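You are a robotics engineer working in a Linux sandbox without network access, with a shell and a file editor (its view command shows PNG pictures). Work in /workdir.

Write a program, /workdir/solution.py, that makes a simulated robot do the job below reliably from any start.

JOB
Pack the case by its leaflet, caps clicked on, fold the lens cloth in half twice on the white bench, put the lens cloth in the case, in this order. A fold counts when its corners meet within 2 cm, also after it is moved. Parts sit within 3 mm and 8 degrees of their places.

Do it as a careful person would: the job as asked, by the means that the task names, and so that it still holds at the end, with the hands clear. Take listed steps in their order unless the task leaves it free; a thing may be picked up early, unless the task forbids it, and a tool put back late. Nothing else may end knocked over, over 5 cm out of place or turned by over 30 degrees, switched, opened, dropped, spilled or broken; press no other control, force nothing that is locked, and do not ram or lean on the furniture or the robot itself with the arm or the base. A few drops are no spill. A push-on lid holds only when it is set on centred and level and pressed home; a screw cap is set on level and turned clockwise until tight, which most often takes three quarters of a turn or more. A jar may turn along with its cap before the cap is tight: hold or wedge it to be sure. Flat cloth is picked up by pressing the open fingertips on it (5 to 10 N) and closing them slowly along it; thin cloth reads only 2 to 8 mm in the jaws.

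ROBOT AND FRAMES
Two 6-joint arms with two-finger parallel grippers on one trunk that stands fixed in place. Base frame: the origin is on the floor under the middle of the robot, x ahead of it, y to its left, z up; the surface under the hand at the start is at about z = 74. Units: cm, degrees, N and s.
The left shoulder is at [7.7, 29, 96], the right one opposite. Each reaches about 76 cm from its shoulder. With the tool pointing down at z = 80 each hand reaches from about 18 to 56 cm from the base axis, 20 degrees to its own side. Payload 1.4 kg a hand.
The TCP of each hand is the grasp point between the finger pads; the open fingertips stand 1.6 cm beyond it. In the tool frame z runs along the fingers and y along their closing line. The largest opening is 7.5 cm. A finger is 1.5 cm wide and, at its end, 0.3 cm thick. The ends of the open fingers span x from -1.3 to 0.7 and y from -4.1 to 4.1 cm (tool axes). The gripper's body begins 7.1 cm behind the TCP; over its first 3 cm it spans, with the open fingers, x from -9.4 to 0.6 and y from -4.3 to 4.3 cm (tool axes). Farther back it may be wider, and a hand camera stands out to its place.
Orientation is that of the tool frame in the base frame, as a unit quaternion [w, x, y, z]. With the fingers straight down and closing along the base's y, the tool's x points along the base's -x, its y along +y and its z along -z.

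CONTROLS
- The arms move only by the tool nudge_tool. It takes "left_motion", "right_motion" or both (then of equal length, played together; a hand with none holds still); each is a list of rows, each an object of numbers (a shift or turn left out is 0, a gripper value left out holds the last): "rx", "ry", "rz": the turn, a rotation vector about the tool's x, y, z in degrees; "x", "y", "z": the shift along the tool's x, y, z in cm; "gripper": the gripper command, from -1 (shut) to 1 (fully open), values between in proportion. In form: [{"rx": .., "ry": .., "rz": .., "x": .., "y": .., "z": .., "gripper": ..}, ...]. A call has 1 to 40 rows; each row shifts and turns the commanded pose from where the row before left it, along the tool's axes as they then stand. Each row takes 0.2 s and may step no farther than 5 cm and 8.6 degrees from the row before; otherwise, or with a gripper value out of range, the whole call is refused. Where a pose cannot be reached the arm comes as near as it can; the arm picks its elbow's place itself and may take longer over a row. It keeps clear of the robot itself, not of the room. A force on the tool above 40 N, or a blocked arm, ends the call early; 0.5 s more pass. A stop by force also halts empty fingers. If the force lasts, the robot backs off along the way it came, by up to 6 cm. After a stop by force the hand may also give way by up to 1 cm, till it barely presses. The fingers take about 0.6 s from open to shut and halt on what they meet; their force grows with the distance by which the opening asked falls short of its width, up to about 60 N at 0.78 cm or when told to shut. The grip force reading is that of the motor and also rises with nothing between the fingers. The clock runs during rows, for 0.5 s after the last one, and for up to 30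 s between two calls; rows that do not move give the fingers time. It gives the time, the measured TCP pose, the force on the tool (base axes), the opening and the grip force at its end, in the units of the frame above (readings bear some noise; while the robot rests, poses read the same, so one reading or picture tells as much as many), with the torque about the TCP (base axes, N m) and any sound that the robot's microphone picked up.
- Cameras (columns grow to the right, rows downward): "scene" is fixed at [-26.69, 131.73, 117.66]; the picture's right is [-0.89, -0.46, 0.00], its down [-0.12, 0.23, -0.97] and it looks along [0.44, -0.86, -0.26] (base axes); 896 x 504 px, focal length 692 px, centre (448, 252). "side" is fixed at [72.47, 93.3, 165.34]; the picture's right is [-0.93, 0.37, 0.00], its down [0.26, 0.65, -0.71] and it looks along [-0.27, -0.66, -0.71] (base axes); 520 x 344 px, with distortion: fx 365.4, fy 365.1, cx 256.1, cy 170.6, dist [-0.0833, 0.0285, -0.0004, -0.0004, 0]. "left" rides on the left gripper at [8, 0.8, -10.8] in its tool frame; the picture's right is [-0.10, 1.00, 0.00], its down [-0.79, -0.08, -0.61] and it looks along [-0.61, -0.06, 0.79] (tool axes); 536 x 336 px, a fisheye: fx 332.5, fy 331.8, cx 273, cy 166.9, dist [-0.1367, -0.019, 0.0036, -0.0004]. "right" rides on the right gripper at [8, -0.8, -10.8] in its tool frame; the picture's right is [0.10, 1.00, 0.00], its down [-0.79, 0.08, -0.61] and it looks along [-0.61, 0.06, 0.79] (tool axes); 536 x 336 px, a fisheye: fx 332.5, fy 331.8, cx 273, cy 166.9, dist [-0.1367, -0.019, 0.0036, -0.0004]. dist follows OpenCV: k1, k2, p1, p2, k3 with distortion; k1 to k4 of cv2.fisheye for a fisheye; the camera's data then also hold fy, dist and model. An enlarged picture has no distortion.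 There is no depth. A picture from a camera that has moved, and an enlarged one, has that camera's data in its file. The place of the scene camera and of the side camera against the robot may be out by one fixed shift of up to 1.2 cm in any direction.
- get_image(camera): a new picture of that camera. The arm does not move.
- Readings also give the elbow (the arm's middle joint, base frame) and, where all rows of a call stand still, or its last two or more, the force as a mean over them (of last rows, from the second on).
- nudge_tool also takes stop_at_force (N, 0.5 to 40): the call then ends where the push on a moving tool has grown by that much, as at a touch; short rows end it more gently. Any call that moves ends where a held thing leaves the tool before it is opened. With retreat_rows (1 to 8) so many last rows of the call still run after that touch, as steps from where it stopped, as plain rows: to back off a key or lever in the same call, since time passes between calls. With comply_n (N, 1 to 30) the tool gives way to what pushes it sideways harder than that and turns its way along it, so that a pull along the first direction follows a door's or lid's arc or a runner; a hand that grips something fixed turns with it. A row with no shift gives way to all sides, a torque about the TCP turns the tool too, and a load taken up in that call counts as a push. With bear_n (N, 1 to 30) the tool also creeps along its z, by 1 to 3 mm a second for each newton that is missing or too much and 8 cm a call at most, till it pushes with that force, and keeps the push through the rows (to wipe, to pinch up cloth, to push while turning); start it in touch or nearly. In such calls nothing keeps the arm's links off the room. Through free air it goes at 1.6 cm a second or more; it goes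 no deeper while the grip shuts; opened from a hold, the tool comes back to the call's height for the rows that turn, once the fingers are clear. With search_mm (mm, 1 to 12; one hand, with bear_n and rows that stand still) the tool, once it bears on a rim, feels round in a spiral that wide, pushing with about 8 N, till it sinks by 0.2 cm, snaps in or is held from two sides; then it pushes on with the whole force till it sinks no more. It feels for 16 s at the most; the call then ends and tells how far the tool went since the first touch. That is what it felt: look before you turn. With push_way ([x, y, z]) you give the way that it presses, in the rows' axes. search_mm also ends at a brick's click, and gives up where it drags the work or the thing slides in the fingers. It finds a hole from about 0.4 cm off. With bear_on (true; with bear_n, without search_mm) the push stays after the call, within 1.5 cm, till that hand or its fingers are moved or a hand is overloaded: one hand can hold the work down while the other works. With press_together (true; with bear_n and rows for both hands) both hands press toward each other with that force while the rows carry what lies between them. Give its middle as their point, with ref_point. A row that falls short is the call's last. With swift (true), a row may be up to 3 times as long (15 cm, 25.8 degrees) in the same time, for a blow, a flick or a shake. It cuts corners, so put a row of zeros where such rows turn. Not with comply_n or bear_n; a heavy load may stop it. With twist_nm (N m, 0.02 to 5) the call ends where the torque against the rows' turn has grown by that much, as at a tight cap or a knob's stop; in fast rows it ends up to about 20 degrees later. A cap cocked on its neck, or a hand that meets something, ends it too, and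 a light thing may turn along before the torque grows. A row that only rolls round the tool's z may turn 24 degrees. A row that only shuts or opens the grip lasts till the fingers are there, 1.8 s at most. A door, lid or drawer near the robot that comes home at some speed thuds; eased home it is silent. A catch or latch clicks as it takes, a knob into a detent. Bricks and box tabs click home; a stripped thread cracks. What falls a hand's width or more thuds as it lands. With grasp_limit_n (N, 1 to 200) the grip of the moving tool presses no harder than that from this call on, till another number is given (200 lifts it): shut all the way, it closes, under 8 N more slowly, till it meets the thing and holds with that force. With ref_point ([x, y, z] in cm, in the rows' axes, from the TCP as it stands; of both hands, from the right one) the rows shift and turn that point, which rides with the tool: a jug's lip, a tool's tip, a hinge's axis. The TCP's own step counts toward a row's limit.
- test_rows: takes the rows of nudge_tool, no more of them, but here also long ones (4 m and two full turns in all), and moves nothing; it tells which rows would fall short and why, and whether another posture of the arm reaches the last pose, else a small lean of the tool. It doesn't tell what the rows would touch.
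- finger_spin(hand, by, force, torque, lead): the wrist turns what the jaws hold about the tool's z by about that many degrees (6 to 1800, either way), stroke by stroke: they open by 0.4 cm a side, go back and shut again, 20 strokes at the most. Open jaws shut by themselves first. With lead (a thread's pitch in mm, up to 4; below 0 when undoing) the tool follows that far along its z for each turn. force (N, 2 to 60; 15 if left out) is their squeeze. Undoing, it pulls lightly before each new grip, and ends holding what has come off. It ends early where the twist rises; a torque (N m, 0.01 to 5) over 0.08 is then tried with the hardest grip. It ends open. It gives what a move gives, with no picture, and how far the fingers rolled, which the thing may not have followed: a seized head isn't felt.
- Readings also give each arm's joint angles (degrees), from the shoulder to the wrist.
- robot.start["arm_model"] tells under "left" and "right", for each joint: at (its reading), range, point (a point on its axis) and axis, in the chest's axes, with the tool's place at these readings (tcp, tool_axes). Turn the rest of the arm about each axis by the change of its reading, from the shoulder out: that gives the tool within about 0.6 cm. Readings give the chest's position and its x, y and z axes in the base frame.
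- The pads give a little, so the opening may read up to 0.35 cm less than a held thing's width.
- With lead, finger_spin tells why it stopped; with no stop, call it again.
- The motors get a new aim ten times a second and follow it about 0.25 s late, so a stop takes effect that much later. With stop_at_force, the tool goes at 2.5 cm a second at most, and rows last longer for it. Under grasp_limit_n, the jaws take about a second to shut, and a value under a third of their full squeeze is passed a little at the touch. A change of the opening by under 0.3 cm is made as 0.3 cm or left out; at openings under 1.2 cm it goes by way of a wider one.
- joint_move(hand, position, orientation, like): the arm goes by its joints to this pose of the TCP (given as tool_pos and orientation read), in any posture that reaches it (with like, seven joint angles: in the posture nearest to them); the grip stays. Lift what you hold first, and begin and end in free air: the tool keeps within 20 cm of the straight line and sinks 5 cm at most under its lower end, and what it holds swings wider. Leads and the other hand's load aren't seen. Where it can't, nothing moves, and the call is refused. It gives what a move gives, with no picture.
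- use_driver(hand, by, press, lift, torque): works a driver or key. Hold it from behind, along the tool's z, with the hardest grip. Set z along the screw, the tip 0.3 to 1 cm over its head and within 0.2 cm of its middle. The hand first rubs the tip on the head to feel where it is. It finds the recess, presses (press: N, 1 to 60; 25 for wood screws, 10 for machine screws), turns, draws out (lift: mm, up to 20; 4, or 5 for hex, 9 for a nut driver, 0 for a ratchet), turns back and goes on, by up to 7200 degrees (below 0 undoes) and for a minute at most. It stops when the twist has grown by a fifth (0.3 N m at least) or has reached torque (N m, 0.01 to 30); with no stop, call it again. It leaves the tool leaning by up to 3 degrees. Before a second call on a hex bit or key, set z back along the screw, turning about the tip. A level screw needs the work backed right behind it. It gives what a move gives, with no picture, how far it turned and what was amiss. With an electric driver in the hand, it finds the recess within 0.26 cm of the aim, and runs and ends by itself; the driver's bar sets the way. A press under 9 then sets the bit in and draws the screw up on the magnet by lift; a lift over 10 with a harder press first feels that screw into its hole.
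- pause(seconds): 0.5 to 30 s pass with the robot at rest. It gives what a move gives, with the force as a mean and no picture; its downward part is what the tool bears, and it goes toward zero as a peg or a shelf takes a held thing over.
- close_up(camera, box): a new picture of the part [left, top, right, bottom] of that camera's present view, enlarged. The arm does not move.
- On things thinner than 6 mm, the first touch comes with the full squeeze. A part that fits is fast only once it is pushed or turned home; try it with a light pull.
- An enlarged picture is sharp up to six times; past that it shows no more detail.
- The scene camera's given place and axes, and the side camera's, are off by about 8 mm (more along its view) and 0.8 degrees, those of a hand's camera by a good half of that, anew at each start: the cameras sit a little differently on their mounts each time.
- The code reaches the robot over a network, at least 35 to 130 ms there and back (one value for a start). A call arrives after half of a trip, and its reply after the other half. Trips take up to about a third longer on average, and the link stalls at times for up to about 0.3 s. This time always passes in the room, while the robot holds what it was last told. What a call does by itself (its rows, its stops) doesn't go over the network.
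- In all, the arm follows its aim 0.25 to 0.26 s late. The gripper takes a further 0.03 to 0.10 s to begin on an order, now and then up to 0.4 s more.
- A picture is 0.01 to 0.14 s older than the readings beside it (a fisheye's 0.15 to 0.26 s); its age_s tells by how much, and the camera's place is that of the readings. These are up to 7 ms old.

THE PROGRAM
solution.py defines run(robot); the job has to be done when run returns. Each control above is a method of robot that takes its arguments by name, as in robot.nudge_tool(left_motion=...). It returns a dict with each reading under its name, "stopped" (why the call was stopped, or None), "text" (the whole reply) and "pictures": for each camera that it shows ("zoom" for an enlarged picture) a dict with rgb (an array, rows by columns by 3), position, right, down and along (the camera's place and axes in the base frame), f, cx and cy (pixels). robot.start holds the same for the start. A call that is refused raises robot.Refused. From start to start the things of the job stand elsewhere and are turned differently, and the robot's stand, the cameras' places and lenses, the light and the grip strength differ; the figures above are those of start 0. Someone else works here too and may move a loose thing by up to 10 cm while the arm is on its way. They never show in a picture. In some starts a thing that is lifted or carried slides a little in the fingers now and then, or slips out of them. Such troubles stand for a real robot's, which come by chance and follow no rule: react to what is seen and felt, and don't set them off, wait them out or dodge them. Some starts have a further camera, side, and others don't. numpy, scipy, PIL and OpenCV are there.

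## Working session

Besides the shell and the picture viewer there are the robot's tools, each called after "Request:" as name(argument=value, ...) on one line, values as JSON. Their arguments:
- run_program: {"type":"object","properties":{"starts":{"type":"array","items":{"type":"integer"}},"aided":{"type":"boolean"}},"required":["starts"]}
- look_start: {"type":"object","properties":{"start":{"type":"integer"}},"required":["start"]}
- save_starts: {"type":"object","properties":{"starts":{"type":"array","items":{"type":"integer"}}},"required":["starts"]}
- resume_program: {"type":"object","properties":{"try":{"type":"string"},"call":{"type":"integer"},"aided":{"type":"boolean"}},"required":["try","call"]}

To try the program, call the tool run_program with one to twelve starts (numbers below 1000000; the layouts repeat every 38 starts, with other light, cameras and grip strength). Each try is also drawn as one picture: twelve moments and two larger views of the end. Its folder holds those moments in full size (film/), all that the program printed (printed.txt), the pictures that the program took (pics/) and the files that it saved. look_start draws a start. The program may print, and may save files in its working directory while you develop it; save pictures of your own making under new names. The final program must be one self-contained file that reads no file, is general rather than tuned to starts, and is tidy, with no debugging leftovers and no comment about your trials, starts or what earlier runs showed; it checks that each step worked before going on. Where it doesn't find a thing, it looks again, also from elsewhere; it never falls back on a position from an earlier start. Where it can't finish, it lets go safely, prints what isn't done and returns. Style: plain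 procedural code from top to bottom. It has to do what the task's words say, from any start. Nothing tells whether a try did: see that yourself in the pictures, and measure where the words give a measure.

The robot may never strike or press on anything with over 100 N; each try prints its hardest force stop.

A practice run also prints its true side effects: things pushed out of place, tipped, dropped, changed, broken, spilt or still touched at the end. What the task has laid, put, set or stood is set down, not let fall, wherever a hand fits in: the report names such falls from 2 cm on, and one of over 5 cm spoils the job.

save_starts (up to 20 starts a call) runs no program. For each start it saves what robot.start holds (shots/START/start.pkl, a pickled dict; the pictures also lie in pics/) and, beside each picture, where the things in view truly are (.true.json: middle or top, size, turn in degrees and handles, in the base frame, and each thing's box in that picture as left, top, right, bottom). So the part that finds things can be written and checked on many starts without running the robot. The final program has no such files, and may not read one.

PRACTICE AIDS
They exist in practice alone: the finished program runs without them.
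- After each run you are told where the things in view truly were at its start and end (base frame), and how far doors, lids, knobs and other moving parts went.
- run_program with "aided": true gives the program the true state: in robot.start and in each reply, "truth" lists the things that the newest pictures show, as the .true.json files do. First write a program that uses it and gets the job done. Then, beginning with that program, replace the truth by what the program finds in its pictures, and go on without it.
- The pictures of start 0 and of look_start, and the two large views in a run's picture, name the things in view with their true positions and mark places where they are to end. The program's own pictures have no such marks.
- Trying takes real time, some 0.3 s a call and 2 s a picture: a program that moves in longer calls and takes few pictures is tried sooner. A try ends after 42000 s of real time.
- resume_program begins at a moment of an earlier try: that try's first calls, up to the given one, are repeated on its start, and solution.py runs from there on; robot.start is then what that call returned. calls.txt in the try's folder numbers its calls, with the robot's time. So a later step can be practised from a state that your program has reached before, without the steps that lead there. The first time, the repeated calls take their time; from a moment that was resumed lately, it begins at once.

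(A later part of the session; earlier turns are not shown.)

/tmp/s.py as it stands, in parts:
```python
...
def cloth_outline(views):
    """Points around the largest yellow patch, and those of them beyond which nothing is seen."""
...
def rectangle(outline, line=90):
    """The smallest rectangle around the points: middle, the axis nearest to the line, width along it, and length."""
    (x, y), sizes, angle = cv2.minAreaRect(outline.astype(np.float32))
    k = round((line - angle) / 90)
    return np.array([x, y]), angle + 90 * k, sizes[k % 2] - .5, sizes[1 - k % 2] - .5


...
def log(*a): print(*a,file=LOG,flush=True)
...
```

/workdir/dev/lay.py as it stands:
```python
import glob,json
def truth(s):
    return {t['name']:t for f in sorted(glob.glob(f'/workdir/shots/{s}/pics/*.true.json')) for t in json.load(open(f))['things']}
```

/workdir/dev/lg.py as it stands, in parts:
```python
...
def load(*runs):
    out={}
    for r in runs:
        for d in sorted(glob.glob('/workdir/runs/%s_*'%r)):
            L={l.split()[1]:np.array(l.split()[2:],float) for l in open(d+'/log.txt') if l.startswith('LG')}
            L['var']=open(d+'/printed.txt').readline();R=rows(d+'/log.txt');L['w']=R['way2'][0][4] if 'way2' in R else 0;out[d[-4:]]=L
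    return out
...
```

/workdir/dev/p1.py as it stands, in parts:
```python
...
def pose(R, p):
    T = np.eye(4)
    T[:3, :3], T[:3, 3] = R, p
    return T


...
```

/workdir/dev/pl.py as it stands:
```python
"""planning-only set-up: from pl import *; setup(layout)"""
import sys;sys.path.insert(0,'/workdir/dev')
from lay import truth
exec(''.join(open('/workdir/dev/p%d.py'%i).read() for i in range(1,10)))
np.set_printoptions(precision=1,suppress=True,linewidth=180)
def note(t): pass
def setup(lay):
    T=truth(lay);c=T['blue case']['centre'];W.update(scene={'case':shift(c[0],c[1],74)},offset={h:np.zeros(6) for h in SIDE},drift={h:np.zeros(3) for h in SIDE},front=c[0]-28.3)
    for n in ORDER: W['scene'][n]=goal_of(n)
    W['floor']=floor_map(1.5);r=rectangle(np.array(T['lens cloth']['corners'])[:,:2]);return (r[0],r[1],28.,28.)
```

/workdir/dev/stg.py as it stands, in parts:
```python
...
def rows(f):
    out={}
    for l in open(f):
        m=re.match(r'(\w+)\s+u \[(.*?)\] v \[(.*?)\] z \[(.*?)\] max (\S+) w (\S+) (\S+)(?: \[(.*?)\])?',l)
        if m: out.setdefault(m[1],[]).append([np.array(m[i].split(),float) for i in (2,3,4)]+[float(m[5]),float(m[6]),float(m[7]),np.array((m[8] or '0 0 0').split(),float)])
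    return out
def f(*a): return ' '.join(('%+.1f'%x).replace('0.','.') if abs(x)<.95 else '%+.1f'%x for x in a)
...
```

View /workdir/v/a.png

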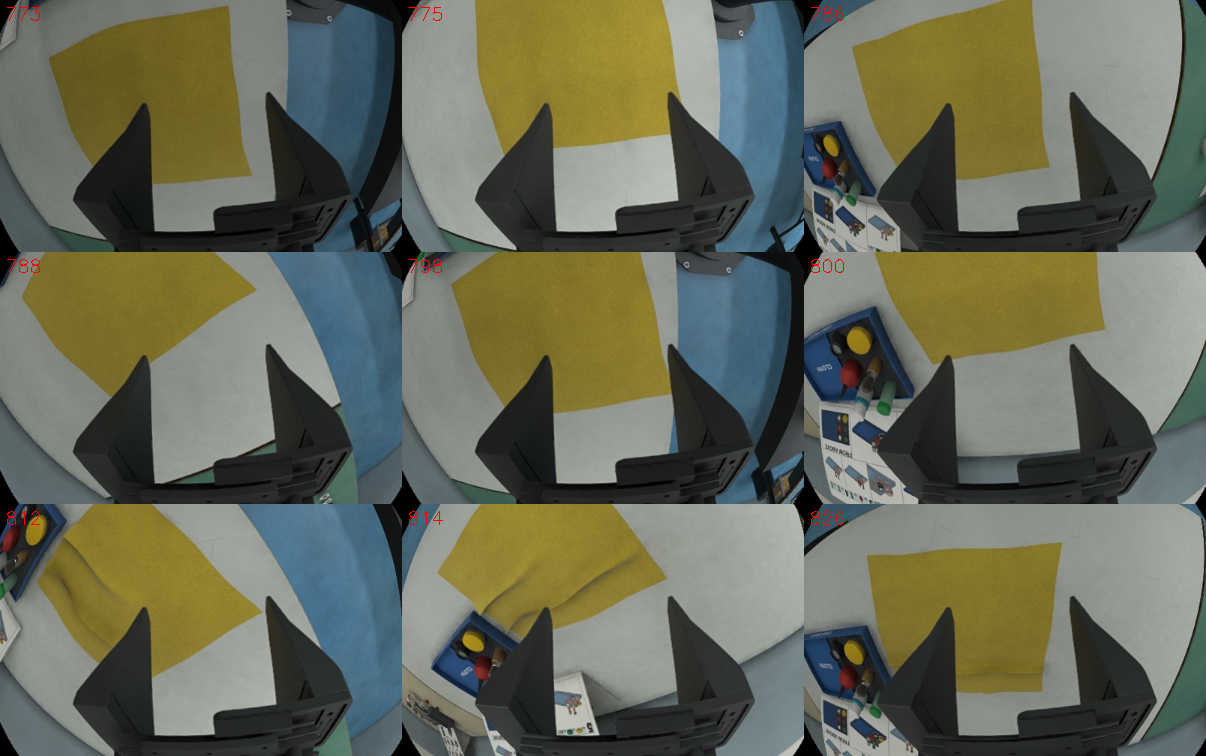

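```bash
cd /workdir/dev; sed -n 1,27p p2.py; sed -n 9,31p p4.py; cat /workdir/runs/111_start4034/pics/773_left.json | head -c 600; sed -n 776,830p /workdir/runs/111_start4034/calls.txt | awk '{printf "%s:%s:%s ",$1,$2,substr($4,1,1)}'; grep -h "aim near" /workdir/runs/10[3-9]_*/log.txt /workdir/runs/110_*/log.txt | head -0; for d in /workdir/runs/09[5-9]_* /workdir/runs/10*_*; do n=$(grep -c "slide the cloth" $d/log.txt 2>/dev/null); [ "${n:-0}" -gt 0 ] && echo -n "$(basename $d):$n "; done
```

```text
# ---------------------------------------------------------------- pictures

def make_view(hand, picture):
    """A hand camera's picture in bench-white units, with its optics and the arms' state."""
    rgb, fisheye = picture['rgb'].astype(np.float32), picture.get('model') == 'fisheye'
    top = rgb.max(2)
    pale = (rgb.min(2) > .6 * top) & (top > 40)
    if fisheye and pale.any():
        W['whites'][hand].append(np.median(rgb[pale & (top >= np.percentile(top[pale], 60))], 0))
    white = np.median(W['whites'][hand] or [np.full(3, 160)], 0)
    axes = Rotation.from_matrix(np.array([picture['right'], picture['down'], picture['along']]).T).as_matrix()
    view = {'hand': hand, 'image': rgb / np.float32(white), 'white': white, 'q': read_joints(hand),
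            'steer': steering(hand, read_joints(hand)), 'opening': opening(hand),
            'other hand': (tool_now(OTHER[hand]), opening(OTHER[hand])),
            'given': inv(read_pose(hand)) @ pose(axes, picture['position']),
            'f': np.array([picture['f'], picture.get('fy', picture['f'])]),
            'centre': np.array([picture['cx'], picture['cy']]), 'dist': picture['dist'] if fisheye else None}
    place_view(view)
    return view


def place_view(view):
    """Sets the view's tool and camera pose by the present calibration."""
    view['tool'] = forward(view['hand'], view['q'] + joint_error(view['hand'], view['steer']))
    view['camera'] = view['tool'] @ W['mount'][view['hand']] @ view['given']


def look(hand):
    return make_view(hand, W['robot'].get_image(camera=hand)['pictures'][hand])


def close_look(view, middle, radius):
    """An enlarged picture of a ball around the middle, taken from where the view was taken."""
    h, w = view['image'].shape[:2]
    half = min(view['f'][0] * radius / norm(middle - view['camera'][:3, 3]), h / 2 - 1)
    u, v = np.clip(project(view, middle), half, [w - half, h - half])
    box = [int(u - half), int(v - half), int(u + half), int(v + half)]
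    return make_view(view['hand'], W['robot'].close_up(camera=view['hand'], box=box)['pictures']['zoom'])


def usable(view, pixels):
    """Which pixels show the room rather than the hand."""
    if 'free' not in view:
        h, w = view['image'].shape[:2]
        grid = np.mgrid[1:h + 2:3, 1:w + 2:3][::-1].transpose(1, 2, 0).astype(float)
        view['free'] = ~hidden_by_hands(view, rays(view, grid), both=False)
    cell = np.clip(pixels // 3, 0, np.array(view['free'].shape[::-1]) - 1).astype(int)
    return in_picture(view, pixels) & view['free'][cell[..., 1], cell[..., 0]]


{"position": [43.38, 8.35, 103.85], "right": [-0.9946, 0.0863, -0.0569], "down": [0.0418, 0.8394, 0.542], "along": [0.0945, 0.5367, -0.8384], "f": 332.5, "cx": 273.0, "cy": 166.9, "fy": 331.8, "dist": [-0.1367, -0.019, 0.0036, -0.0004], "model": "fisheye", "age_s": 0.229}776:902.1:n 777:902.1:g 778:908.2:n 779:908.3:g 780:919.1:n 781:926.1:n 782:926.1:g 783:927.1:n 784:934.3:n 785:934.4:g 786:935.2:n 787:936.4:n 788:937.1:n 789:938.4:n 790:940.3:n 791:942.6:n 792:943.8:n 793:945.0:n 794:947.1:n 795:952.2:n 796:953.6:n 797:955.0:n 798:956.4:n 799:957.7:n 800:959.1:n 801:960.1:n 802:961.3:n 803:964.4:n 804:970.4:n 805:971.9:n 806:973.5:n 807:975.2:n 808:977.0:n 809:978.8:n 810:980.6:n 811:982.6:n 812:989.2:n 813:996.2:n 814:1004.0:n 815:1004.0:g 816:1005.6:n 817:1005.6:g 818:1013.8:n 819:1020.1:n 820:1020.2:g 821:1021.2:n 822:1025.3:n 823:1025.4:g 824:1026.2:n 825:1027.4:n 826:1028.2:n 827:1029.5:n 828:1030.9:n 829:1032.1:n 830:1033.1:n 095_start1411:1 095_start1414:1 095_start1449:2 095_start1452:1 096_start2016:1 096_start2028:1 096_start2031:1 096_start2038:1 096_start2041:1 096_start2045:1 106_start2850:1 106_start2851:1 106_start2852:1 106_start2853:1 106_start2856:1 106_start2860:1 
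```

```bash
cd /workdir/dev; cat > un2.py <<'E'
from pl import *
import json,pl
from PIL import Image
setup(6)
def V(n):
    p=json.load(open(f'/workdir/runs/111_start4034/pics/{n}_left.json'));rgb=np.array(Image.open(f'/workdir/runs/111_start4034/pics/{n}_left.png'))[...,:3].astype(np.float32)
    C=pose(np.array([p['right'],p['down'],p['along']]).T,p['position'])
    return {'image':rgb/np.float32([140,142,138]),'camera':C,'f':np.array([p['f'],p['fy']]),'centre':np.array([p['cx'],p['cy']]),'dist':p['dist'],'free':cv2.resize((rgb.max(2)>70).astype(np.uint8),(179,113))>0}
for ids in ((773,775,777),(786,788),(798,800,802),(812,814,817),(826,828)):
    for n in ids: print(n,rectangle(cloth_outline([V(n)])[0]))
    print()
E
python3 un2.py; for d in /workdir/runs/095_start14{11,14,49,52} /workdir/runs/096_start20{16,28,31,38,41,45} /workdir/runs/106_start28{50,51,52,53,56,60}; do echo $d; grep -h "aim near\|STAGE FLAT" $d/log.txt | cut -c1-200; done | head -60
```

```text
773 (array([55.9, 25.2]), 95.49232387542725, 27.625091552734375, 28.92677879333496)
775 (array([55.5, 27.3]), 94.31602716445923, 24.63606071472168, 27.157190322875977)
777 (array([55.8, 25.7]), 94.23639440536499, 27.275754928588867, 28.217620849609375)

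786 (array([54.5, 25.8]), 93.25194573402405, 27.015277862548828, 27.58538246154785)
788 (array([54.6, 26.2]), 94.19766855239868, 26.8095703125, 28.456514358520508)

798 (array([52.2, 19.1]), 100.61965560913086, 27.419710159301758, 28.617584228515625)
800 (array([56. , 19.5]), 96.63251447677612, 28.242387771606445, 21.346986770629883)
802 (array([52. , 18.7]), 100.2039737701416, 27.647642135620117, 28.882793426513672)

812 (array([55.5, 17.5]), 94.08561658859253, 27.589149475097656, 27.678207397460938)
814 (array([56.4, 16.4]), 90.0, 28.249996185302734, 25.249996185302734)
817 (array([55. , 16.2]), 90.86805146932602, 27.826292037963867, 27.511934280395508)

826 (array([56.9, 17.9]), 83.78436279296875, 27.73157501220703, 27.05242347717285)
828 (array([58., 18.]), 88.61964416503906, 28.42232322692871, 26.877593994140625)

/workdir/runs/095_start1411
STAGE FLAT call 51 111.1 247 (array([41.95, 24.55]), 90.53050130605698, 27.670089721679688, 28.658472061157227)
/workdir/runs/095_start1414
STAGE FLAT call 51 123.2 248 (array([45.35, 30.54]), 86.69812774658203, 27.9766845703125, 28.375059127807617)
STAGE FLAT call 59 144.8 269 (array([45.13, 30.15]), 85.84036254882812, 28.283065795898438, 28.446271896362305)
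STAGE FLAT call 67 166.0 289 (array([45.15, 30.09]), 85.32258605957031, 28.15198516845703, 28.31507682800293)
STAGE FLAT call 75 187.7 310 (array([45.04, 30.2 ]), 85.76361083984375, 28.24532127380371, 28.27302360534668)
STAGE FLAT call 83 209.1 330 (array([45.18, 30.09]), 85.32258605957031, 28.15198516845703, 28.335464477539062)
STAGE FLAT call 91 230.8 351 (array([45.07, 30.1 ]), 86.2218017578125, 28.211048126220703, 28.509923934936523)
STAGE FLAT call 99 252.7 372 (array([45.17, 30.08]), 85.32258605957031, 28.17237091064453, 28.31507682800293)
STAGE FLAT call 107 273.5 394 (array([45.19, 30.14]), 85.2363510131836, 28.088407516479492, 28.337543487548828)
STAGE FLAT call 115 294.4 418 (array([45.12, 30.13]), 85.84036254882812, 28.3193359375, 28.42814064025879)
/workdir/runs/095_start1449
STAGE FLAT call 65 137.5 288 (array([39.89, 25.64]), 87.1375961303711, 28.476301193237305, 28.750959396362305)
/workdir/runs/095_start1452
STAGE FLAT call 53 127.6 245 (array([44.41, 29.52]), 84.1303939819336, 28.912738800048828, 28.44789695739746)
STAGE FLAT call 61 149.0 267 (array([43.88, 29.41]), 81.8698959350586, 27.713558197021484, 28.986351013183594)
STAGE FLAT call 69 174.5 292 (array([44.06, 29.17]), 82.68097686767578, 27.758689880371094, 28.93480682373047)
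STAGE FLAT call 75 201.1 314 (array([44.26, 29.35]), 82.09283447265625, 28.26555061340332, 28.719526290893555)
/workdir/runs/096_start2016
STAGE FLAT call 458 563.6 941 (array([37.7 , 24.45]), 100.68491268157959, 27.987918853759766, 28.8176212310791)
/workdir/runs/096_start2028
STAGE FLAT call 528 620.9 1054 (array([50.56, 23.93]), 89.44908905029297, 28.878450393676758, 27.900127410888672)
/workdir/runs/096_start2031
STAGE FLAT call 560 704.1 1110 (array([42.62, 21.12]), 90.0, 28.25, 28.75)
/workdir/runs/096_start2038
STAGE FLAT call 491 587.9 1013 (array([37.57, 24.3 ]), 95.19442892074585, 28.064029693603516, 28.448808670043945)
/workdir/runs/096_start2041
STAGE FLAT call 473 578.9 1005 (array([38.88, 25.5 ]), 90.0, 28.0, 28.25)
/workdir/runs/096_start2045
STAGE FLAT call 525 594.5 982 (array([51.03,  6.74]), 79.93093872070312, 27.66685676574707, 28.37769889831543)
/workdir/runs/106_start2850
STAGE FLAT call 543 710.0 1429 (array([45.46, 17.15]), 92.67542672157288, 28.083295822143555, 28.762460708618164)
/workdir/runs/106_start2851
STAGE FLAT call 516 702.6 1492 (array([42.35, 28.21]), 102.99461650848389, 28.338232040405273, 28.188329696655273)
STAGE FLAT call 522 725.0 1522 (array([42.24, 28.25]), 102.7575330734253, 28.40975570678711, 28.000308990478516)
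STAGE FLAT call 530 755.3 1562 (array([42.33, 28.22]), 102.75753211975098, 28.299341201782227, 28.05551528930664)
STAGE FLAT call 538 781.9 1596 (array([42.34, 27.99]), 103.81502437591553, 28.528676986694336, 28.437143325805664)
STAGE FLAT call 547 819.5 1636 (array([42.32, 28.19]), 103.29857063293457, 28.461091995239258, 28.001041412353516)
STAGE FLAT call 555 852.7 1674 (array([42.31, 28.25]), 102.63336181640625, 28.49188804626465, 28.02922821044922)
STAGE FLAT call 563 882.7 1712 (array([42.28, 28.3 ]), 102.52880859375, 28.433095932006836, 28.10770034790039)
STAGE FLAT call 571 908.2 1743 (array([42.28, 28.06]), 103.06931781768799, 28.54897117614746, 28.392419815063477)
STAGE FLAT call 579 939.8 1779 (array([42.32, 28.33]), 104.03624439239502, 28.604272842407227, 27.937299728393555)
/workdir/runs/106_start2852
STAGE FLAT call 470 600.0 1274 (array([36.94, 24.31]), 101.10383415222168, 27.489397048950195, 28.816875457763672)
/workdir/runs/106_start2853
STAGE FLAT call 513 596.8 1270 (array([40.23, 24.76]), 93.64118528366089, 28.400632858276367, 28.756731033325195)
/workdir/runs/106_start2856
STAGE FLAT call 683 795.9 1686 (array([47.91, 20.12]), 92.70062947273254, 28.64919090270996, 28.566736221313477)
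/workdir/runs/106_start2860
STAGE FLAT call 694 876.8 1853 (array([50.07, 24.93]), 82.16446685791016, 28.472360610961914, 29.76976776123047)
STAGE FLAT call 700 899.6 1882 (array([49.76, 25.17]), 80.88864135742188, 27.537933349609375, 29.296125411987305)
STAGE FLAT call 708 927.0 1914 (array([49.95, 25.2 ]), 82.40535736083984, 28.229084014892578, 28.427331924438477)
STAGE FLAT call 718 958.0 1949 (array([49.34, 25.16]), 81.17961883544922, 28.314640045166016, 28.331676483154297)
STAGE FLAT call 726 987.5 1982 (array([49.83, 25.24]), 81.49542236328125, 28.174182891845703, 28.69179344177246)
STAGE FLAT call 734 1027.7 2023 (array([49.92, 24.93]), 80.97238159179688, 28.143075942993164, 29.14684295654297)
STAGE FLAT call 742 1066.4 2067 (array([50.02, 25.03]), 81.8698959350586, 28.349960327148438, 28.88028907775879)
STAGE FLAT call 752 1098.8 2104 (array([49.64, 25.21]), 82.0198974609375, 28.603267669677734, 28.06414794921875)
STAGE FLAT call 760 1121.2 2132 (array([49.65, 25.19]), 81.72411346435547, 27.856149673461914, 28.665813446044922)
```

```bash
cd /workdir/dev; python3 stg.py 108 109 110 112 | cut -c1-190; grep -v "^cost\|^   !" /workdir/runs/112_start3602/log.txt | sed -n 1,40p | cut -c1-220
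```

```text
108:3044 |st +.6 +.6 n +.0 |sh +.4 +.4 z 3.1 0.1 w 0.22 0.25 |wa +.4 +.6 |rel 03 +1.1 +.6 12 +1.8 -.6 P +.4 -1.0 z 0.4 1.3 = 2.1
108:3051 |st +.6 +.6 n +.2 |sh +.5 +.6 z 0.7 0.1 w 0.27 0.42 |wa +.5 +.7 |rel 03 +.9 +.8 12 +1.3 -.3 P +.3 +.8 z 1.2 1.6 = 2.0
108:3070 |st +2.8 -.1 n +3.3 |sh +1.9 +.7 z 0.3 0.1 w 0.17 0.17 |wa +.0 +3.9 |rel 03 -.3 +3.8 12 +2.7 +4.1 P -.5 -2.6 z 1.3 0.4 = 6.8
108:3082 |st -.1 +1.1 n -.3 |sh -.3 +1.2 z 0.7 0.8 w 0.28 0.40 |wa -.2 +1.1 |rel 03 +.0 +1.2 12 +1.5 -.3 P -.2 +.4 z 1.5 1.6 = 2.1
108:3089 |st +1.5 -.2 n +.6 |sh +1.3 -.2 z 1.3 1.5 w 0.22 0.26 |wa +1.4 -.1 |rel 03 +1.6 -.1 12 -.7 +.8 P +2.3 -.0 z 0.6 0.5 = 3.5
108:3108 |st -.4 +1.1 n -.4 |sh -.4 +1.1 z 0.9 1.0 w 0.24 0.22 |wa -.4 +1.2 |rel 03 +.0 +1.1 12 +1.3 -.1 P -.3 +1.1 z 1.1 1.1 = 2.2
108:3120 |st +.0 +1.8 n -.0 |sh -.1 +1.8 z 0.6 1.0 w 0.40 0.33 |wa -.3 +1.7 |rel 03 +.0 +1.6 12 +.8 -.5 P +1.3 +.8 z 0.9 0.9 = 2.4
108:3127 |st +.5 -.1 n -.9 |sh +.1 +.1 z 0.7 0.2 w 0.27 0.20 |wa +.0 +.1 |rel 03 +.1 -.1 12 +.0 -.4 P +.5 +1.0 z 1.0 1.3 = 1.8
108:3146 |st +.6 +.1 n -.2 |sh +.4 +.2 z 0.4 0.0 w 0.45 0.39 |wa +.4 +.3 |rel 03 +.7 +.5 12 +.8 -.3 P +.2 +.4 z 1.0 1.2 = 1.4
108:3158 |st +.7 -.1 n -.1 |sh +.6 -.1 z 3.1 0.2 w 0.23 0.23 |wa +.4 +.0 |rel 03 +1.0 +.2 12 +1.7 -1.0 P +1.5 -.6 z 0.3 1.5 = 3.0
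108:3165 |st +.7 +.2 n +.1 |sh +.6 +.2 z 3.0 0.3 w 0.26 0.42 |wa +.7 +.4 |rel 03 +1.0 +.5 12 +1.3 -.3 P +.5 +.4 z 0.3 1.3 = 1.8
108:3184 |st +.9 -.8 n -.2 |sh +.5 -.1 z 2.5 0.1 w 0.26 0.26 |wa +.4 +.0 |rel 03 +.3 +.1 12 +.7 -.9 P +.2 +.7 z 0.4 1.2 = 1.6
109:3196 |st +.3 +1.3 n -.1 |sh +.2 +1.2 z 0.6 0.1 w 0.43 0.40 |wa +.1 +1.3 |rel 03 +.4 +1.2 12 +1.1 -.4 P +.0 +.6 z 1.3 1.4 = 2.0
109:3203 |st +.6 +.2 n +.1 |sh +.6 +.2 z 0.5 0.0 w 0.42 0.42 |wa +.6 +.3 |rel 03 +1.0 +.4 12 +1.1 -.3 P +.4 -.2 z 1.2 1.4 = 1.8
109:3222 |st +.1 +.2 n -.4 |sh +.2 +.3 z 0.4 0.0 w 0.36 0.25 |wa +.2 +.3 |rel 03 +.2 +.3 12 +.9 -.5 P +.5 -.0 z 0.9 1.3 = 1.3
109:3234 |st +.7 +.1 n +.0 |sh +.3 +.8 z 1.6 0.1 w 0.18 0.37 |wa +.3 +1.3 |rel 03 +.7 +1.3 12 +1.1 +.1 P +.6 +.2 z 0.6 1.2 = 1.9
109:3241 |st +.6 +.6 n -.0 |sh +.4 +.7 z 0.6 0.1 w 0.44 0.26 |wa +.3 +.9 |rel 03 +.4 +.8 12 +1.2 -.2 P -.1 +.6 z 1.2 1.4 = 1.8
109:3260 |st +.3 +.0 n -.3 |sh +.4 +.1 z 0.3 0.0 w 0.47 0.40 |wa +.3 +.1 |rel 03 +.5 +.2 12 +1.0 -.5 P +.2 +.4 z 1.2 1.3 = 1.5
109:3272 |st +.5 +.5 n -.1 |sh +.4 +.4 z 0.3 0.1 w 0.39 0.41 |wa +.2 +.6 |rel 03 +.4 +.5 12 +.9 -.5 P +.3 -.2 z 0.9 1.4 = 1.4
109:3279 |st +.7 +.2 n +.3 |sh +.6 +.2 z 3.0 0.2 w 0.21 0.24 |wa +.7 +.3 |rel 03 +1.1 +.3 12 +1.2 +.1 P +.5 -.6 z 0.5 1.3 = 1.7
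109:3298 |st +.4 +.2 n -.2 |sh +.3 +.2 z 0.3 0.0 w 0.45 0.41 |wa +.3 +.4 |rel 03 +.5 +.4 12 +1.2 -.3 P +.2 +.4 z 1.2 1.4 = 1.6
109:3310 |st +.7 +.4 n +.0 |sh -.7 +2.2 z 1.0 0.1 w 0.22 0.21 |wa -.7 +2.1 |rel 03 -.6 +2.3 12 +1.0 +.6 P -.1 +.9 z 1.3 1.7 = 2.6
109:3317 |st +.7 +.2 n +.2 |sh +.6 +.2 z 3.1 0.2 w 0.20 0.40 |wa +.4 +.4 |rel 03 +1.1 +.4 12 +1.5 -.4 P +.4 -.1 z 0.3 1.4 = 1.9
109:3336 |st +.5 -.3 n -.4 |sh +.4 -.2 z 0.5 0.0 w 0.40 0.43 |wa +.4 -.1 |rel 03 +.7 +.2 12 +.8 -.7 P -.2 +.4 z 0.9 1.1 = 1.5
110:3420 |st +.6 -.5 n -.4 |sh +.5 -.2 z 2.2 0.8 w 0.94 0.23 |wa +.4 -.2 |rel 03 +.3 +.1 12 +.6 -.6 P +.1 +.4 z 0.5 1.2 = 1.3
110:3421 |st -1.1 +3.6 n -.4 |sh -1.3 +3.7 z 0.5 1.4 w 0.21 0.42 |wa -1.3 +3.6 |rel 03 -1.3 +3.8 12 +1.4 -.2 P +.1 +2.1 z 1.0 0.6 = 4.3
110:3424 |st +.4 +.7 n +.4 |sh +.4 +.7 z 0.8 0.0 w 0.42 0.38 |wa +.6 +.8 |rel 03 +.7 +.9 12 +.8 +.1 P +.5 +.6 z 1.3 1.6 = 2.0
110:3425 |st +.4 +.3 n -.1 |sh +.4 +.3 z 0.4 0.0 w 0.51 0.37 |wa +.3 +.3 |rel 03 +.8 +.6 12 +1.1 -.3 P +.4 -.4 z 1.0 1.2 = 1.8
110:3426 |st +.1 +1.5 n +.0 |sh +.1 +1.5 z 0.6 0.0 w 0.47 0.43 |wa +.0 +1.5 |rel 03 +.3 +1.4 12 +1.2 -.1 P +.2 +1.3 z 0.8 1.4 = 2.5
110:3430 |st +.8 -.0 n +.0 |sh +.7 +.3 z 1.0 0.9 w 0.30 0.43 |wa +.7 +.8 |rel 03 +1.2 +.7 12 +1.3 +.0 P +.8 +.4 z 1.1 1.4 = 2.3
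110:3431 |st +.3 +.5 n -.3 |sh +.3 +.5 z 0.4 0.2 w 0.38 0.42 |wa +.1 +.5 |rel 03 +.2 +.6 12 +.6 -.4 P +.1 +.0 z 1.1 1.3 = 1.3
110:3441 |st +.3 +.8 n +.0 |sh +.3 +.9 z 0.5 0.0 w 0.50 0.24 |wa +.1 +.8 |rel 03 +.3 +1.0 12 +1.0 -.1 P +.3 -.1 z 1.0 1.4 = 1.5
110:3444 |st +.4 +.5 n -.1 |sh +.2 +.6 z 0.2 0.0 w 0.44 0.36 |wa +.2 +.7 |rel 03 +.5 +.8 12 +.7 -.4 P +.5 -.4 z 1.2 1.5 = 1.6
110:3448 |st +.5 +.6 n -.0 |sh +.4 +.6 z 0.3 0.0 w 0.48 0.45 |wa +.3 +.6 |rel 03 +1.1 +.7 12 +1.1 -.2 P +.1 +.2 z 1.1 1.5 = 1.6
110:3449 |st +.3 +.6 n -.0 |sh +.3 +.7 z 0.5 0.2 w 0.25 0.25 |wa +.0 +.7 |rel 03 +.3 +.7 12 +.9 -.5 P +1.3 -.8 z 0.9 1.2 = 2.3
110:3453 |st +.4 +.2 n -.2 |sh -.1 +1.1 z 0.9 0.1 w 0.23 0.26 |wa -.2 +1.2 |rel 03 +.0 +1.3 12 +.5 +.3 P +1.1 -.9 z 1.0 0.9 = 2.1
112:3500 |st +.6 +.3 n +.1 |sh +.6 +.3 z 3.0 0.2 w 0.22 0.40 |wa +.6 +.4 |rel 03 +1.3 +.3 12 +1.5 -1.1 P +.8 +.2 z 0.1 1.4 = 2.3
112:3507 |st +.2 +.7 n -.1 |sh +.3 +.8 z 0.2 0.0 w 0.45 0.26 |wa +.1 +.8 |rel 03 +.6 +1.0 12 +1.0 +.0 P +.4 +.1 z 1.1 1.4 = 1.7
112:3526 |st +.0 +.4 n -.3 |sh +.2 +.4 z 0.3 0.0 w 0.50 0.36 |wa +.0 +.4 |rel 03 +.7 +.6 12 +.9 -.2 P +.6 +.3 z 1.0 1.2 = 1.8
112:3538 |st +.5 +.6 n +.0 |sh +.5 +.5 z 0.6 0.0 w 0.49 0.39 |wa +.5 +.6 |rel 03 +.7 +.6 12 +.2 +.1 P -.0 +.7 z 1.2 1.4 = 1.7
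112:3545 |st +.7 +.0 n +.2 |sh +.6 +.3 z 2.7 0.2 w 0.22 0.41 |wa +.5 +.3 |rel 03 +1.1 +.4 12 +.5 -.7 P +.8 -.6 z 0.4 1.1 = 1.7
112:3564 |st +.1 +.4 n -.2 |sh +.1 +.5 z 0.6 0.1 w 0.48 0.34 |wa +.1 +.5 |rel 03 +.2 +.6 12 +.9 -.4 P +.0 +.4 z 1.0 1.3 = 1.6
112:3576 |st +.7 +.0 n -.1 |sh +.4 +.5 z 2.9 0.2 w 0.26 0.24 |wa +.2 +.6 |rel 03 +.7 +.6 12 +.5 -.6 P +.8 +.0 z 0.3 1.0 = 1.4
112:3583 |st +.7 +.3 n +.1 |sh +.5 +.2 z 3.0 0.1 w 0.22 0.41 |wa +.6 +.3 |rel 03 +1.3 +.3 12 +1.5 -.1 P +.0 +.4 z 0.3 1.2 = 1.7
112:3602 |st +.0 +.9 n -.3 |sh -1.0 +2.6 z 0.9 0.2 w 0.29 0.43 |wa -1.2 +2.5 |rel 03 -1.2 +2.4 12 +1.6 +.2 P +.0 +2.1 z 1.2 1.3 = 3.8
112:3614 |st +.6 +1.4 n +.0 |sh -.3 +1.8 z 3.8 0.7 w 0.22 0.42 |wa -.1 +1.8 |rel 03 +.3 +1.8 12 +1.3 -.8 P +.4 +1.7 z 0.2 0.9 = 3.2
112:3621 |st +.5 +.2 n +.1 |sh +.4 +.3 z 0.6 0.1 w 0.44 0.40 |wa +.4 +.4 |rel 03 +.8 +.4 12 +.5 +.0 P +.8 -.2 z 1.1 1.5 = 1.7
112:3640 |st +.4 +.0 n -.4 |sh +.3 +.0 z 0.4 0.0 w 0.27 0.27 |wa +.2 +.0 |rel 03 +.2 +.2 12 +.3 -.2 P +.2 +1.1 z 0.8 1.2 = 1.7
STAGE PACKED call 34 62.8 183 None
aim near (array([46.  , 15.94]), 108.60496520996094, 27.847774505615234, 28.945650100708008) [46.   15.94] 108.60496520996094 24.75
STAGE FLAT call 42 101.2 221 (array([46.  , 15.94]), 108.60496520996094, 27.847774505615234, 28.945650100708008)
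aim right [64.83  7.71] [37.62 -1.54] -0.755245085390912
aim left [53.88 33.  ] [27.34 24.13] 0.5845765575209694
fold [44.44 10.86] 20 [-12.  35.   0.] [0. 5. 0.]
STAGE STRIP call 79 204.9 545 (array([42.44, 16.44]), 107.72323608398438, 14.468106269836426, 28.120336532592773)
strip   u [28.1  0.   0.  28.1] v [ 0.3 -0.3  0.  -0.6] z [0.2 0.2 0.1 0.1] max 28.1 w 7.49 7.49 [ 7.6 -8.3 16.4] 79
aim right [31.25  5.27] [32.    5.04]
aim left [26.84 19.05] [27.39 18.65]
landed2 u [28.1  0.   0.  28.1] v [ 0.3 -0.3  0.  -0.6] z [0.2 0.2 0.1 0.1] max 28.1 w 5.87 5.87 [ 0.4 -2.5 -0.1] 94
shut2   u [26.8  3.   3.1 27.8] v [ 2.1 -1.  -0.6 -0.5] z [0.1 0.9 0.2 0.1] max 24.8 w 0.29 0.43 [ 2.7 -2.8 -0.2] 100
aim behind 0.0
lifted2 u [26.9  3.9  3.9 27.8] v [ 2.  -0.9 -0.5 -0.5] z [0.1 4.8 4.1 0.1] max 24.4 w 0.29 0.43 [ 3.6 -2.7  3.7] 102
way2    u [13.1 -0.4 -0.5 14.3] v [ 4.2 -0.6 -0.2  1.7] z [ 0.1 11.2 10.5  0.1] max 18.5 w 0.29 0.43 [-0.5 -2.5 10. ] 104
aim far [40.51 25.94] None 2.9
aim far [40.51 25.94] [39.09 27.59] 2.9
aim far [39.09 27.59] [39.   27.72] 2.9
aim far [39.   27.72] None 2.9
laid2   u [13.9 10.9 10.9 14.8] v [4.4 3.8 4.2 1.9] z [0.1 2.  1.4 0.1] max 4.8 w 0.29 0.43 [10.6  2.   0.8] 118
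free2   u [13.9 10.1 10.4 14.9] v [4.6 4.3 4.8 2.2] z [0.1 1.  0.8 0.1] max 5.3 w 3.53 3.53 [10.4  2.1  5.6] 121
borne2  u [13.9 10.3 10.6 14.9] v [4.8 4.4 5.  2.3] z [0.1 1.  0.8 0.1] max 5.2 w 1.22 1.22 [ 7.4  2.1 -0.2] 132
stroked2 u [12.8 14.5 12.8 14.1] v [4.8 5.7 5.9 2.2] z [0.1 1.  0.7 0. ] max 4.0 w 7.24 7.24 [ 9.7  2.2 -0.2] 133
LG first -0.12 2.2 1.8 0.04 -1.15 2.59 1.2 1.3 4.04
LG combed -0.03 2.17 1.58 0.01 -0.99 2.43 1.2 1.3 3.85
LG borne -0.03 2.17 1.58 0.01 -0.99 2.43 1.2 1.3 3.85
LG second 0.31 2.22 1.33 -0.12 -1.21 2.4 1.1 0.8 3.69
rel2    u [12.5 13.9 12.3 13.7] v [4.7 5.7 5.5 2.3] z [0.1 1.2 1.3 0. ] max 3.8 w 7.16 7.2 [10.3  2.1  6.8] 142
STAGE PACKET call 149 318.7 960 (array([37.43, 18.26]), 124.99202346801758, 15.126849174499512, 15.208773612976074)
LG free 0.61 2.01 1.49 -0.31 -0.41 2.73 1.2 1.3 3.78
slid (array([53.5 ,  3.25]), 180.0, 14.999998092651367, 14.999998092651367) [53.04  4.19]
LG slid 0.55 1.95 1.7 -0.3 -0.4 2.6 1.2 1.3 3.67
edge 0.043492048604562704 [-0. 25.]
landed2 u [-10.   -8.4 -10.1  -9.6] v [-19.2 -18.7 -18.4 -21.8] z [0.1 1.2 1.3 0. ] max 3.7 w 7.49 4.68 [28.6 -2.  27. ] 170
LG gripped 0.05 2.0 2.3 -0.2 -0.4 2.6 1.3 1.3 3.87
w 0.25
LG up -0.35 2.1 2.8 -0.4 -0.7 2.6 1.2 1.2 4.34
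LG on -0.35 1.85 3.0 -0.2 -0.7 2.5 1.1 1.5 4.16
LG bay -0.25 1.7 2.9 -0.2 -0.8 2.4 1.2 1.3 3.89
LG out -0.15 1.65 2.9 -0.1 -0.6 2.4 1.2 1.3 3.7
```

```bash
cd /workdir/dev; cat > rr.py <<'E'
from stg import *
out=[]
for r in ('105','106','107','108','109','110','112'):
    for d in sorted(glob.glob('/workdir/runs/%s_*'%r)):
        R=rows(d+'/log.txt')
        if 'landed2' not in R or 'shut2' not in R: continue
        a,b=R['landed2'][0],R['shut2'][0]
        if a[4]<5.5: continue
        out.append((b[6][0]+b[4]/2-a[6][0]-a[4]/2,a[6][0]-a[0][2],a[6][1]-a[1][2],a[6][2],b[6][2],a[0][1]-a[0][2],*(b[0]-a[0])[[0,3]],*(b[1]-a[1])[[0,3]],b[4],b[5],int(d[-4:])))
np.set_printoptions(precision=2,suppress=True,linewidth=170,floatmode='fixed',threshold=9999)
A=np.array(sorted(out));print('stay  land_u land_v z z2 s du0 du3 dv0 dv3 wl wr')
for a in A: print(f(*a[:10]),a[10],a[11],int(a[12]),'***' if a[8]-a[9]>.45 else '')
E
python3 rr.py
```

```text
stay  land_u land_v z z2 s du0 du3 dv0 dv3 wl wr
-.8 +.6 +1.5 -.1 -.2 +2.8 -.4 -.1 +.1 -.1 0.0 0.17 3070 
-.8 +.5 -2.0 -.2 -.3 +1.0 -.7 -.3 +.6 -.1 0.26 0.26 3184 ***
-.7 +.5 -2.8 -.3 -.3 +.1 -.3 -.3 -.1 -.1 0.47 0.43 3426 
-.6 +.4 -2.3 -.1 -.1 +.3 -.5 -.5 +.1 +.0 0.25 0.25 3449 
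-.6 +.7 -2.6 -.3 -.3 +.6 -.6 -.2 +.4 +.1 0.44 0.43 3032 
-.5 -.4 -2.2 -.3 -.3 +.7 -.7 -.3 +.6 -.1 0.18 0.37 3234 ***
-.5 -.7 -2.7 -.2 -.1 -.1 -.5 -.4 -.1 -.1 0.4 0.33 3120 
-.5 +.1 -1.8 -.3 -.3 +.4 -.5 -.4 +.0 +.1 0.39 0.41 3272 
-.5 +.1 -2.2 -.2 -.3 +.5 -.5 -.4 -.2 -.3 0.4 0.43 3336 
-.5 -.7 -2.4 -.3 -.2 +.6 -1.8 -.4 +1.7 -.1 0.22 0.21 3310 ***
-.5 -.2 -2.7 -.1 -.1 +.4 -.5 -.3 +.0 -.1 0.44 0.36 3444 
-.5 +.4 -2.4 -.1 -.1 +.8 -.4 -.2 +.1 +.0 0.45 0.39 3146 
-.5 -.7 -2.3 -.1 -.1 +.7 -.6 -.3 +.3 -.2 0.26 0.24 3576 ***
-.5 +.3 -2.3 -.2 -.2 +.6 -.4 -.3 -.2 -.2 0.45 0.41 3298 
-.5 +.7 -1.9 -.5 -.3 +.4 -1.0 -.5 +.9 +.0 0.23 0.26 3453 ***
-.5 +.5 -2.3 -.0 -.1 +.4 -.3 -.4 +.0 -.1 0.47 0.4 3260 
-.5 -.7 -2.7 -.1 -.0 -.3 -.4 -.2 +.4 +.3 0.28 0.4 3082 
-.5 +.4 -2.3 -.4 -.3 +.7 -.6 -.2 +.3 +.0 0.24 0.24 2994 
-.5 +.2 -2.0 -.2 -.2 +.2 -.3 -.3 +.1 +.0 0.5 0.24 3441 
-.5 +.4 -2.5 -.1 -.2 +.0 -1.3 -.3 +1.8 +.1 0.29 0.43 3602 ***
-.5 +.5 -2.4 -.1 -.1 +.3 -.2 -.4 -.1 -.1 0.5 0.36 3526 
-.5 +.6 -2.2 -.2 -.3 +.3 -.3 -.4 -.1 -.2 0.36 0.25 3222 
-.4 -.1 -2.1 -.1 -.1 +.7 -.5 -.5 -.1 -.1 0.22 0.4 3500 
-.4 +.7 -1.8 +.1 +.1 +.7 -.4 -.3 +.1 +.1 0.21 0.24 3279 
-.4 +.9 -1.3 +.2 +.1 +1.4 -.7 -.5 +.0 +.0 0.22 0.26 3089 
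-.4 +1.2 -1.5 -.0 +.0 +.7 -.6 -.4 -.3 -.4 0.21 0.76 2975 
-.4 -.4 -1.8 -.2 -.2 +.5 -.5 -.3 -.2 +.0 0.22 0.25 3044 
-.4 +1.0 -1.7 -.1 -.1 +.3 -.1 -.2 -.1 -.2 0.45 0.26 3507 
-.4 +.5 -1.9 -.0 -.0 +.4 -.3 -.2 -.1 -.1 0.27 0.42 3051 
-.4 +.4 -1.9 -.4 -.3 +.8 -.4 -.3 +.1 -.2 0.3 0.43 3430 
-.4 +.2 +.1 -.3 -.3 +1.7 -.2 -.2 -.1 -.1 0.17 0.21 2968 
-.3 +.4 -2.6 -.2 -.3 +.4 -.5 -.4 -.1 +.0 0.38 0.44 2956 
-.3 -.4 -2.3 -.2 -.2 +.5 -.4 -.2 +.1 +.0 0.38 0.48 2892 
-.3 +.8 -1.9 -.1 -.1 +.6 -.7 -.6 -.1 -.4 0.22 0.41 3545 
-.3 +.0 -1.4 +.0 +.1 +.5 -.3 -.3 -.1 -.1 0.42 0.38 3424 
-.3 +.8 -2.2 +.1 +.0 +.6 -.3 -.3 +.0 +.0 0.42 0.42 3203 
-.3 +.8 -2.1 +.1 +.7 +.7 -.3 -.2 -.2 -.2 0.2 0.4 3317 
-.3 -.1 -2.1 -.3 -.3 -.3 -.8 -.8 +.7 +.7 0.24 0.22 3108 
-.3 +.7 -2.0 -.1 -.1 +.7 -.6 -.3 +.2 -.1 0.23 0.38 3013 
-.3 +1.0 -1.9 +.1 +.0 +.5 -.6 -.5 -.1 -.2 0.44 0.4 3621 
-.3 +1.5 -1.9 +.1 +.1 +.4 -.3 -.1 +.2 +.1 0.44 0.26 3241 
-.3 -.1 -2.2 -.2 -.2 +.4 -.3 -.3 -.2 -.3 0.47 0.32 2930 
-.3 +.8 -2.0 +.1 +.1 +.6 -.5 -.3 -.1 +.0 0.46 1.0 2899 
-.3 -.6 -2.7 -.2 -.2 +.2 -.4 -.3 -.1 +.0 0.43 0.4 3196 
-.3 -.6 -2.2 -.2 -.2 +.5 -.4 -.4 -.1 +.0 0.49 0.39 3538 
-.2 -.1 -1.4 -.4 -.4 +.4 -.6 -.4 -.3 -.2 0.36 0.26 3006 
-.2 +.0 -2.1 -.2 -.2 +.7 -.4 -.3 -.1 -.2 0.23 0.23 3158 
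-.2 +.5 -1.9 +.1 +.1 +.8 -.4 -.3 -.2 -.2 0.26 0.42 3165 
-.2 +.1 -2.3 -.0 +.0 +.5 -.4 -.3 +.0 +.0 0.27 0.27 3640 
-.2 +.2 -2.1 -.3 -.2 +.3 -.2 -.2 +.2 +.1 0.48 0.34 3564 
-.2 +.3 -1.8 -.4 -.4 +.4 -.4 -.4 +.0 +.0 0.51 0.37 3425 
-.2 +.2 -2.2 -.2 -.2 +.4 -.3 -.2 +.0 +.0 0.48 0.45 3448 
-.2 +1.1 -1.6 -.1 -.1 +.4 -.8 -.4 +.0 -.2 0.27 0.2 3127 
-.2 +.5 -1.9 -.0 -.0 +.3 -.2 -.2 -.1 -.1 0.38 0.42 3431 
-.1 -1.3 -2.1 -.1 -.1 -1.1 -.5 -.3 -.1 -.2 0.21 0.42 3421 
-.1 +.8 -1.7 +.1 +.1 +.6 -.4 -.2 -.1 +.0 0.22 0.41 3583 
-.1 +1.1 -.3 -.8 -.7 +.5 -.6 -.2 +.3 +.2 0.13 0.36 2937 
-.1 -.0 -2.9 -.0 +.4 +.7 -.4 -.3 +.0 -.3 0.94 0.23 3420 
-.0 +.2 -1.9 -.2 -.2 +.6 -.5 +.0 +.7 -.1 0.22 0.24 2918 ***
+.1 -.3 -1.8 -.2 +.5 +.5 -1.2 -.3 +.4 +.0 0.22 0.42 3614 
```

```bash
cd /workdir/runs; python3 - <<'E'
import cv2,numpy as np,glob
rows=[]
for d in sorted(glob.glob('112_*')):
    if 'crease' in open(d+'/printed.txt').readline():
        rows.append(np.vstack([cv2.resize(cv2.imread(glob.glob(d+'/z*_%sr.png'%t)[0]),(300,240)) for t in('grip','end')]))
        print(d,[l.strip()[:150] for l in open(d+'/log.txt') if l.startswith(('w ','edge','LG slid','LG end','LG bay'))])
cv2.imwrite('/workdir/v/a.png',np.hstack(rows))
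E
```

```text
112_start3526 ['LG slid 0.65 0.06 0.89 0.18 0.75 0.57 1.0 1.2 1.83', 'edge -0.12149307369053984 [-5.04 25.  ]', 'w 0.86', 'LG bay 0.94 -0.37 0.88 0.28 0.87 0.38 1.0 1.2 2.07', 'LG end 1.04 -0.41 0.89 0.18 0.87 0.38 0.9 1.2 2.12']
112_start3545 ['LG slid 0.78 -0.57 0.53 -0.68 1.19 0.35 0.3 1.0 1.81', 'edge -0.7649375935121484 [-2.6 25. ]', 'w 0.23', 'LG bay 1.43 -1.79 -0.12 0.49 1.18 0.45 0.2 0.9 2.9', 'LG end 1.43 -1.74 0.19 0.31 1.08 0.55 0.2 0.9 2.63']
112_start3576 ['LG slid 0.8 0.05 0.5 -0.5 0.7 0.6 0.1 0.9 1.41', 'edge 0.005766027385087846 [-0. 35.]', 'w 0.22', 'LG bay 0.8 -0.35 0.7 0.0 0.9 0.3 0.2 1.2 1.62', 'LG end 0.85 -0.35 0.6 0.0 0.9 0.3 0.1 1.0 1.62']
112_start3583 ['LG slid 0.29 0.22 0.88 0.26 1.28 0.29 0.2 1.1 1.47', 'edge -0.44745842652500606 [-3.81 35.  ]', 'w 0.2', 'LG bay 0.56 -0.91 0.45 0.73 1.27 0.49 0.2 1.1 1.9', 'LG end 0.76 -0.85 0.45 0.83 1.27 0.49 0.2 1.1 1.91']
112_start3614 ['LG slid 0.7 1.65 1.1 -0.8 0.5 1.7 0.1 1.1 3.13', 'edge 0.10250787434308863 [-0. 35.]', 'w 0.2', 'LG bay 1.35 1.05 0.6 0.2 0.7 1.1 0.2 1.3 2.63', 'LG end 1.45 1.0 0.7 0.4 0.8 1.0 0.0 1.2 2.78']
112_start3640 ['LG slid 0.35 1.05 0.3 -0.1 0.2 0.2 0.7 1.1 1.66', 'edge -0.015439078398865469 [-0. 25.]', 'w 0.24', 'LG bay 0.45 1.2 0.3 -0.1 0.4 -0.1 0.7 1.2 1.77', 'LG end 0.5 1.2 0.4 -0.1 0.4 -0.1 0.7 1.2 1.77']
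```

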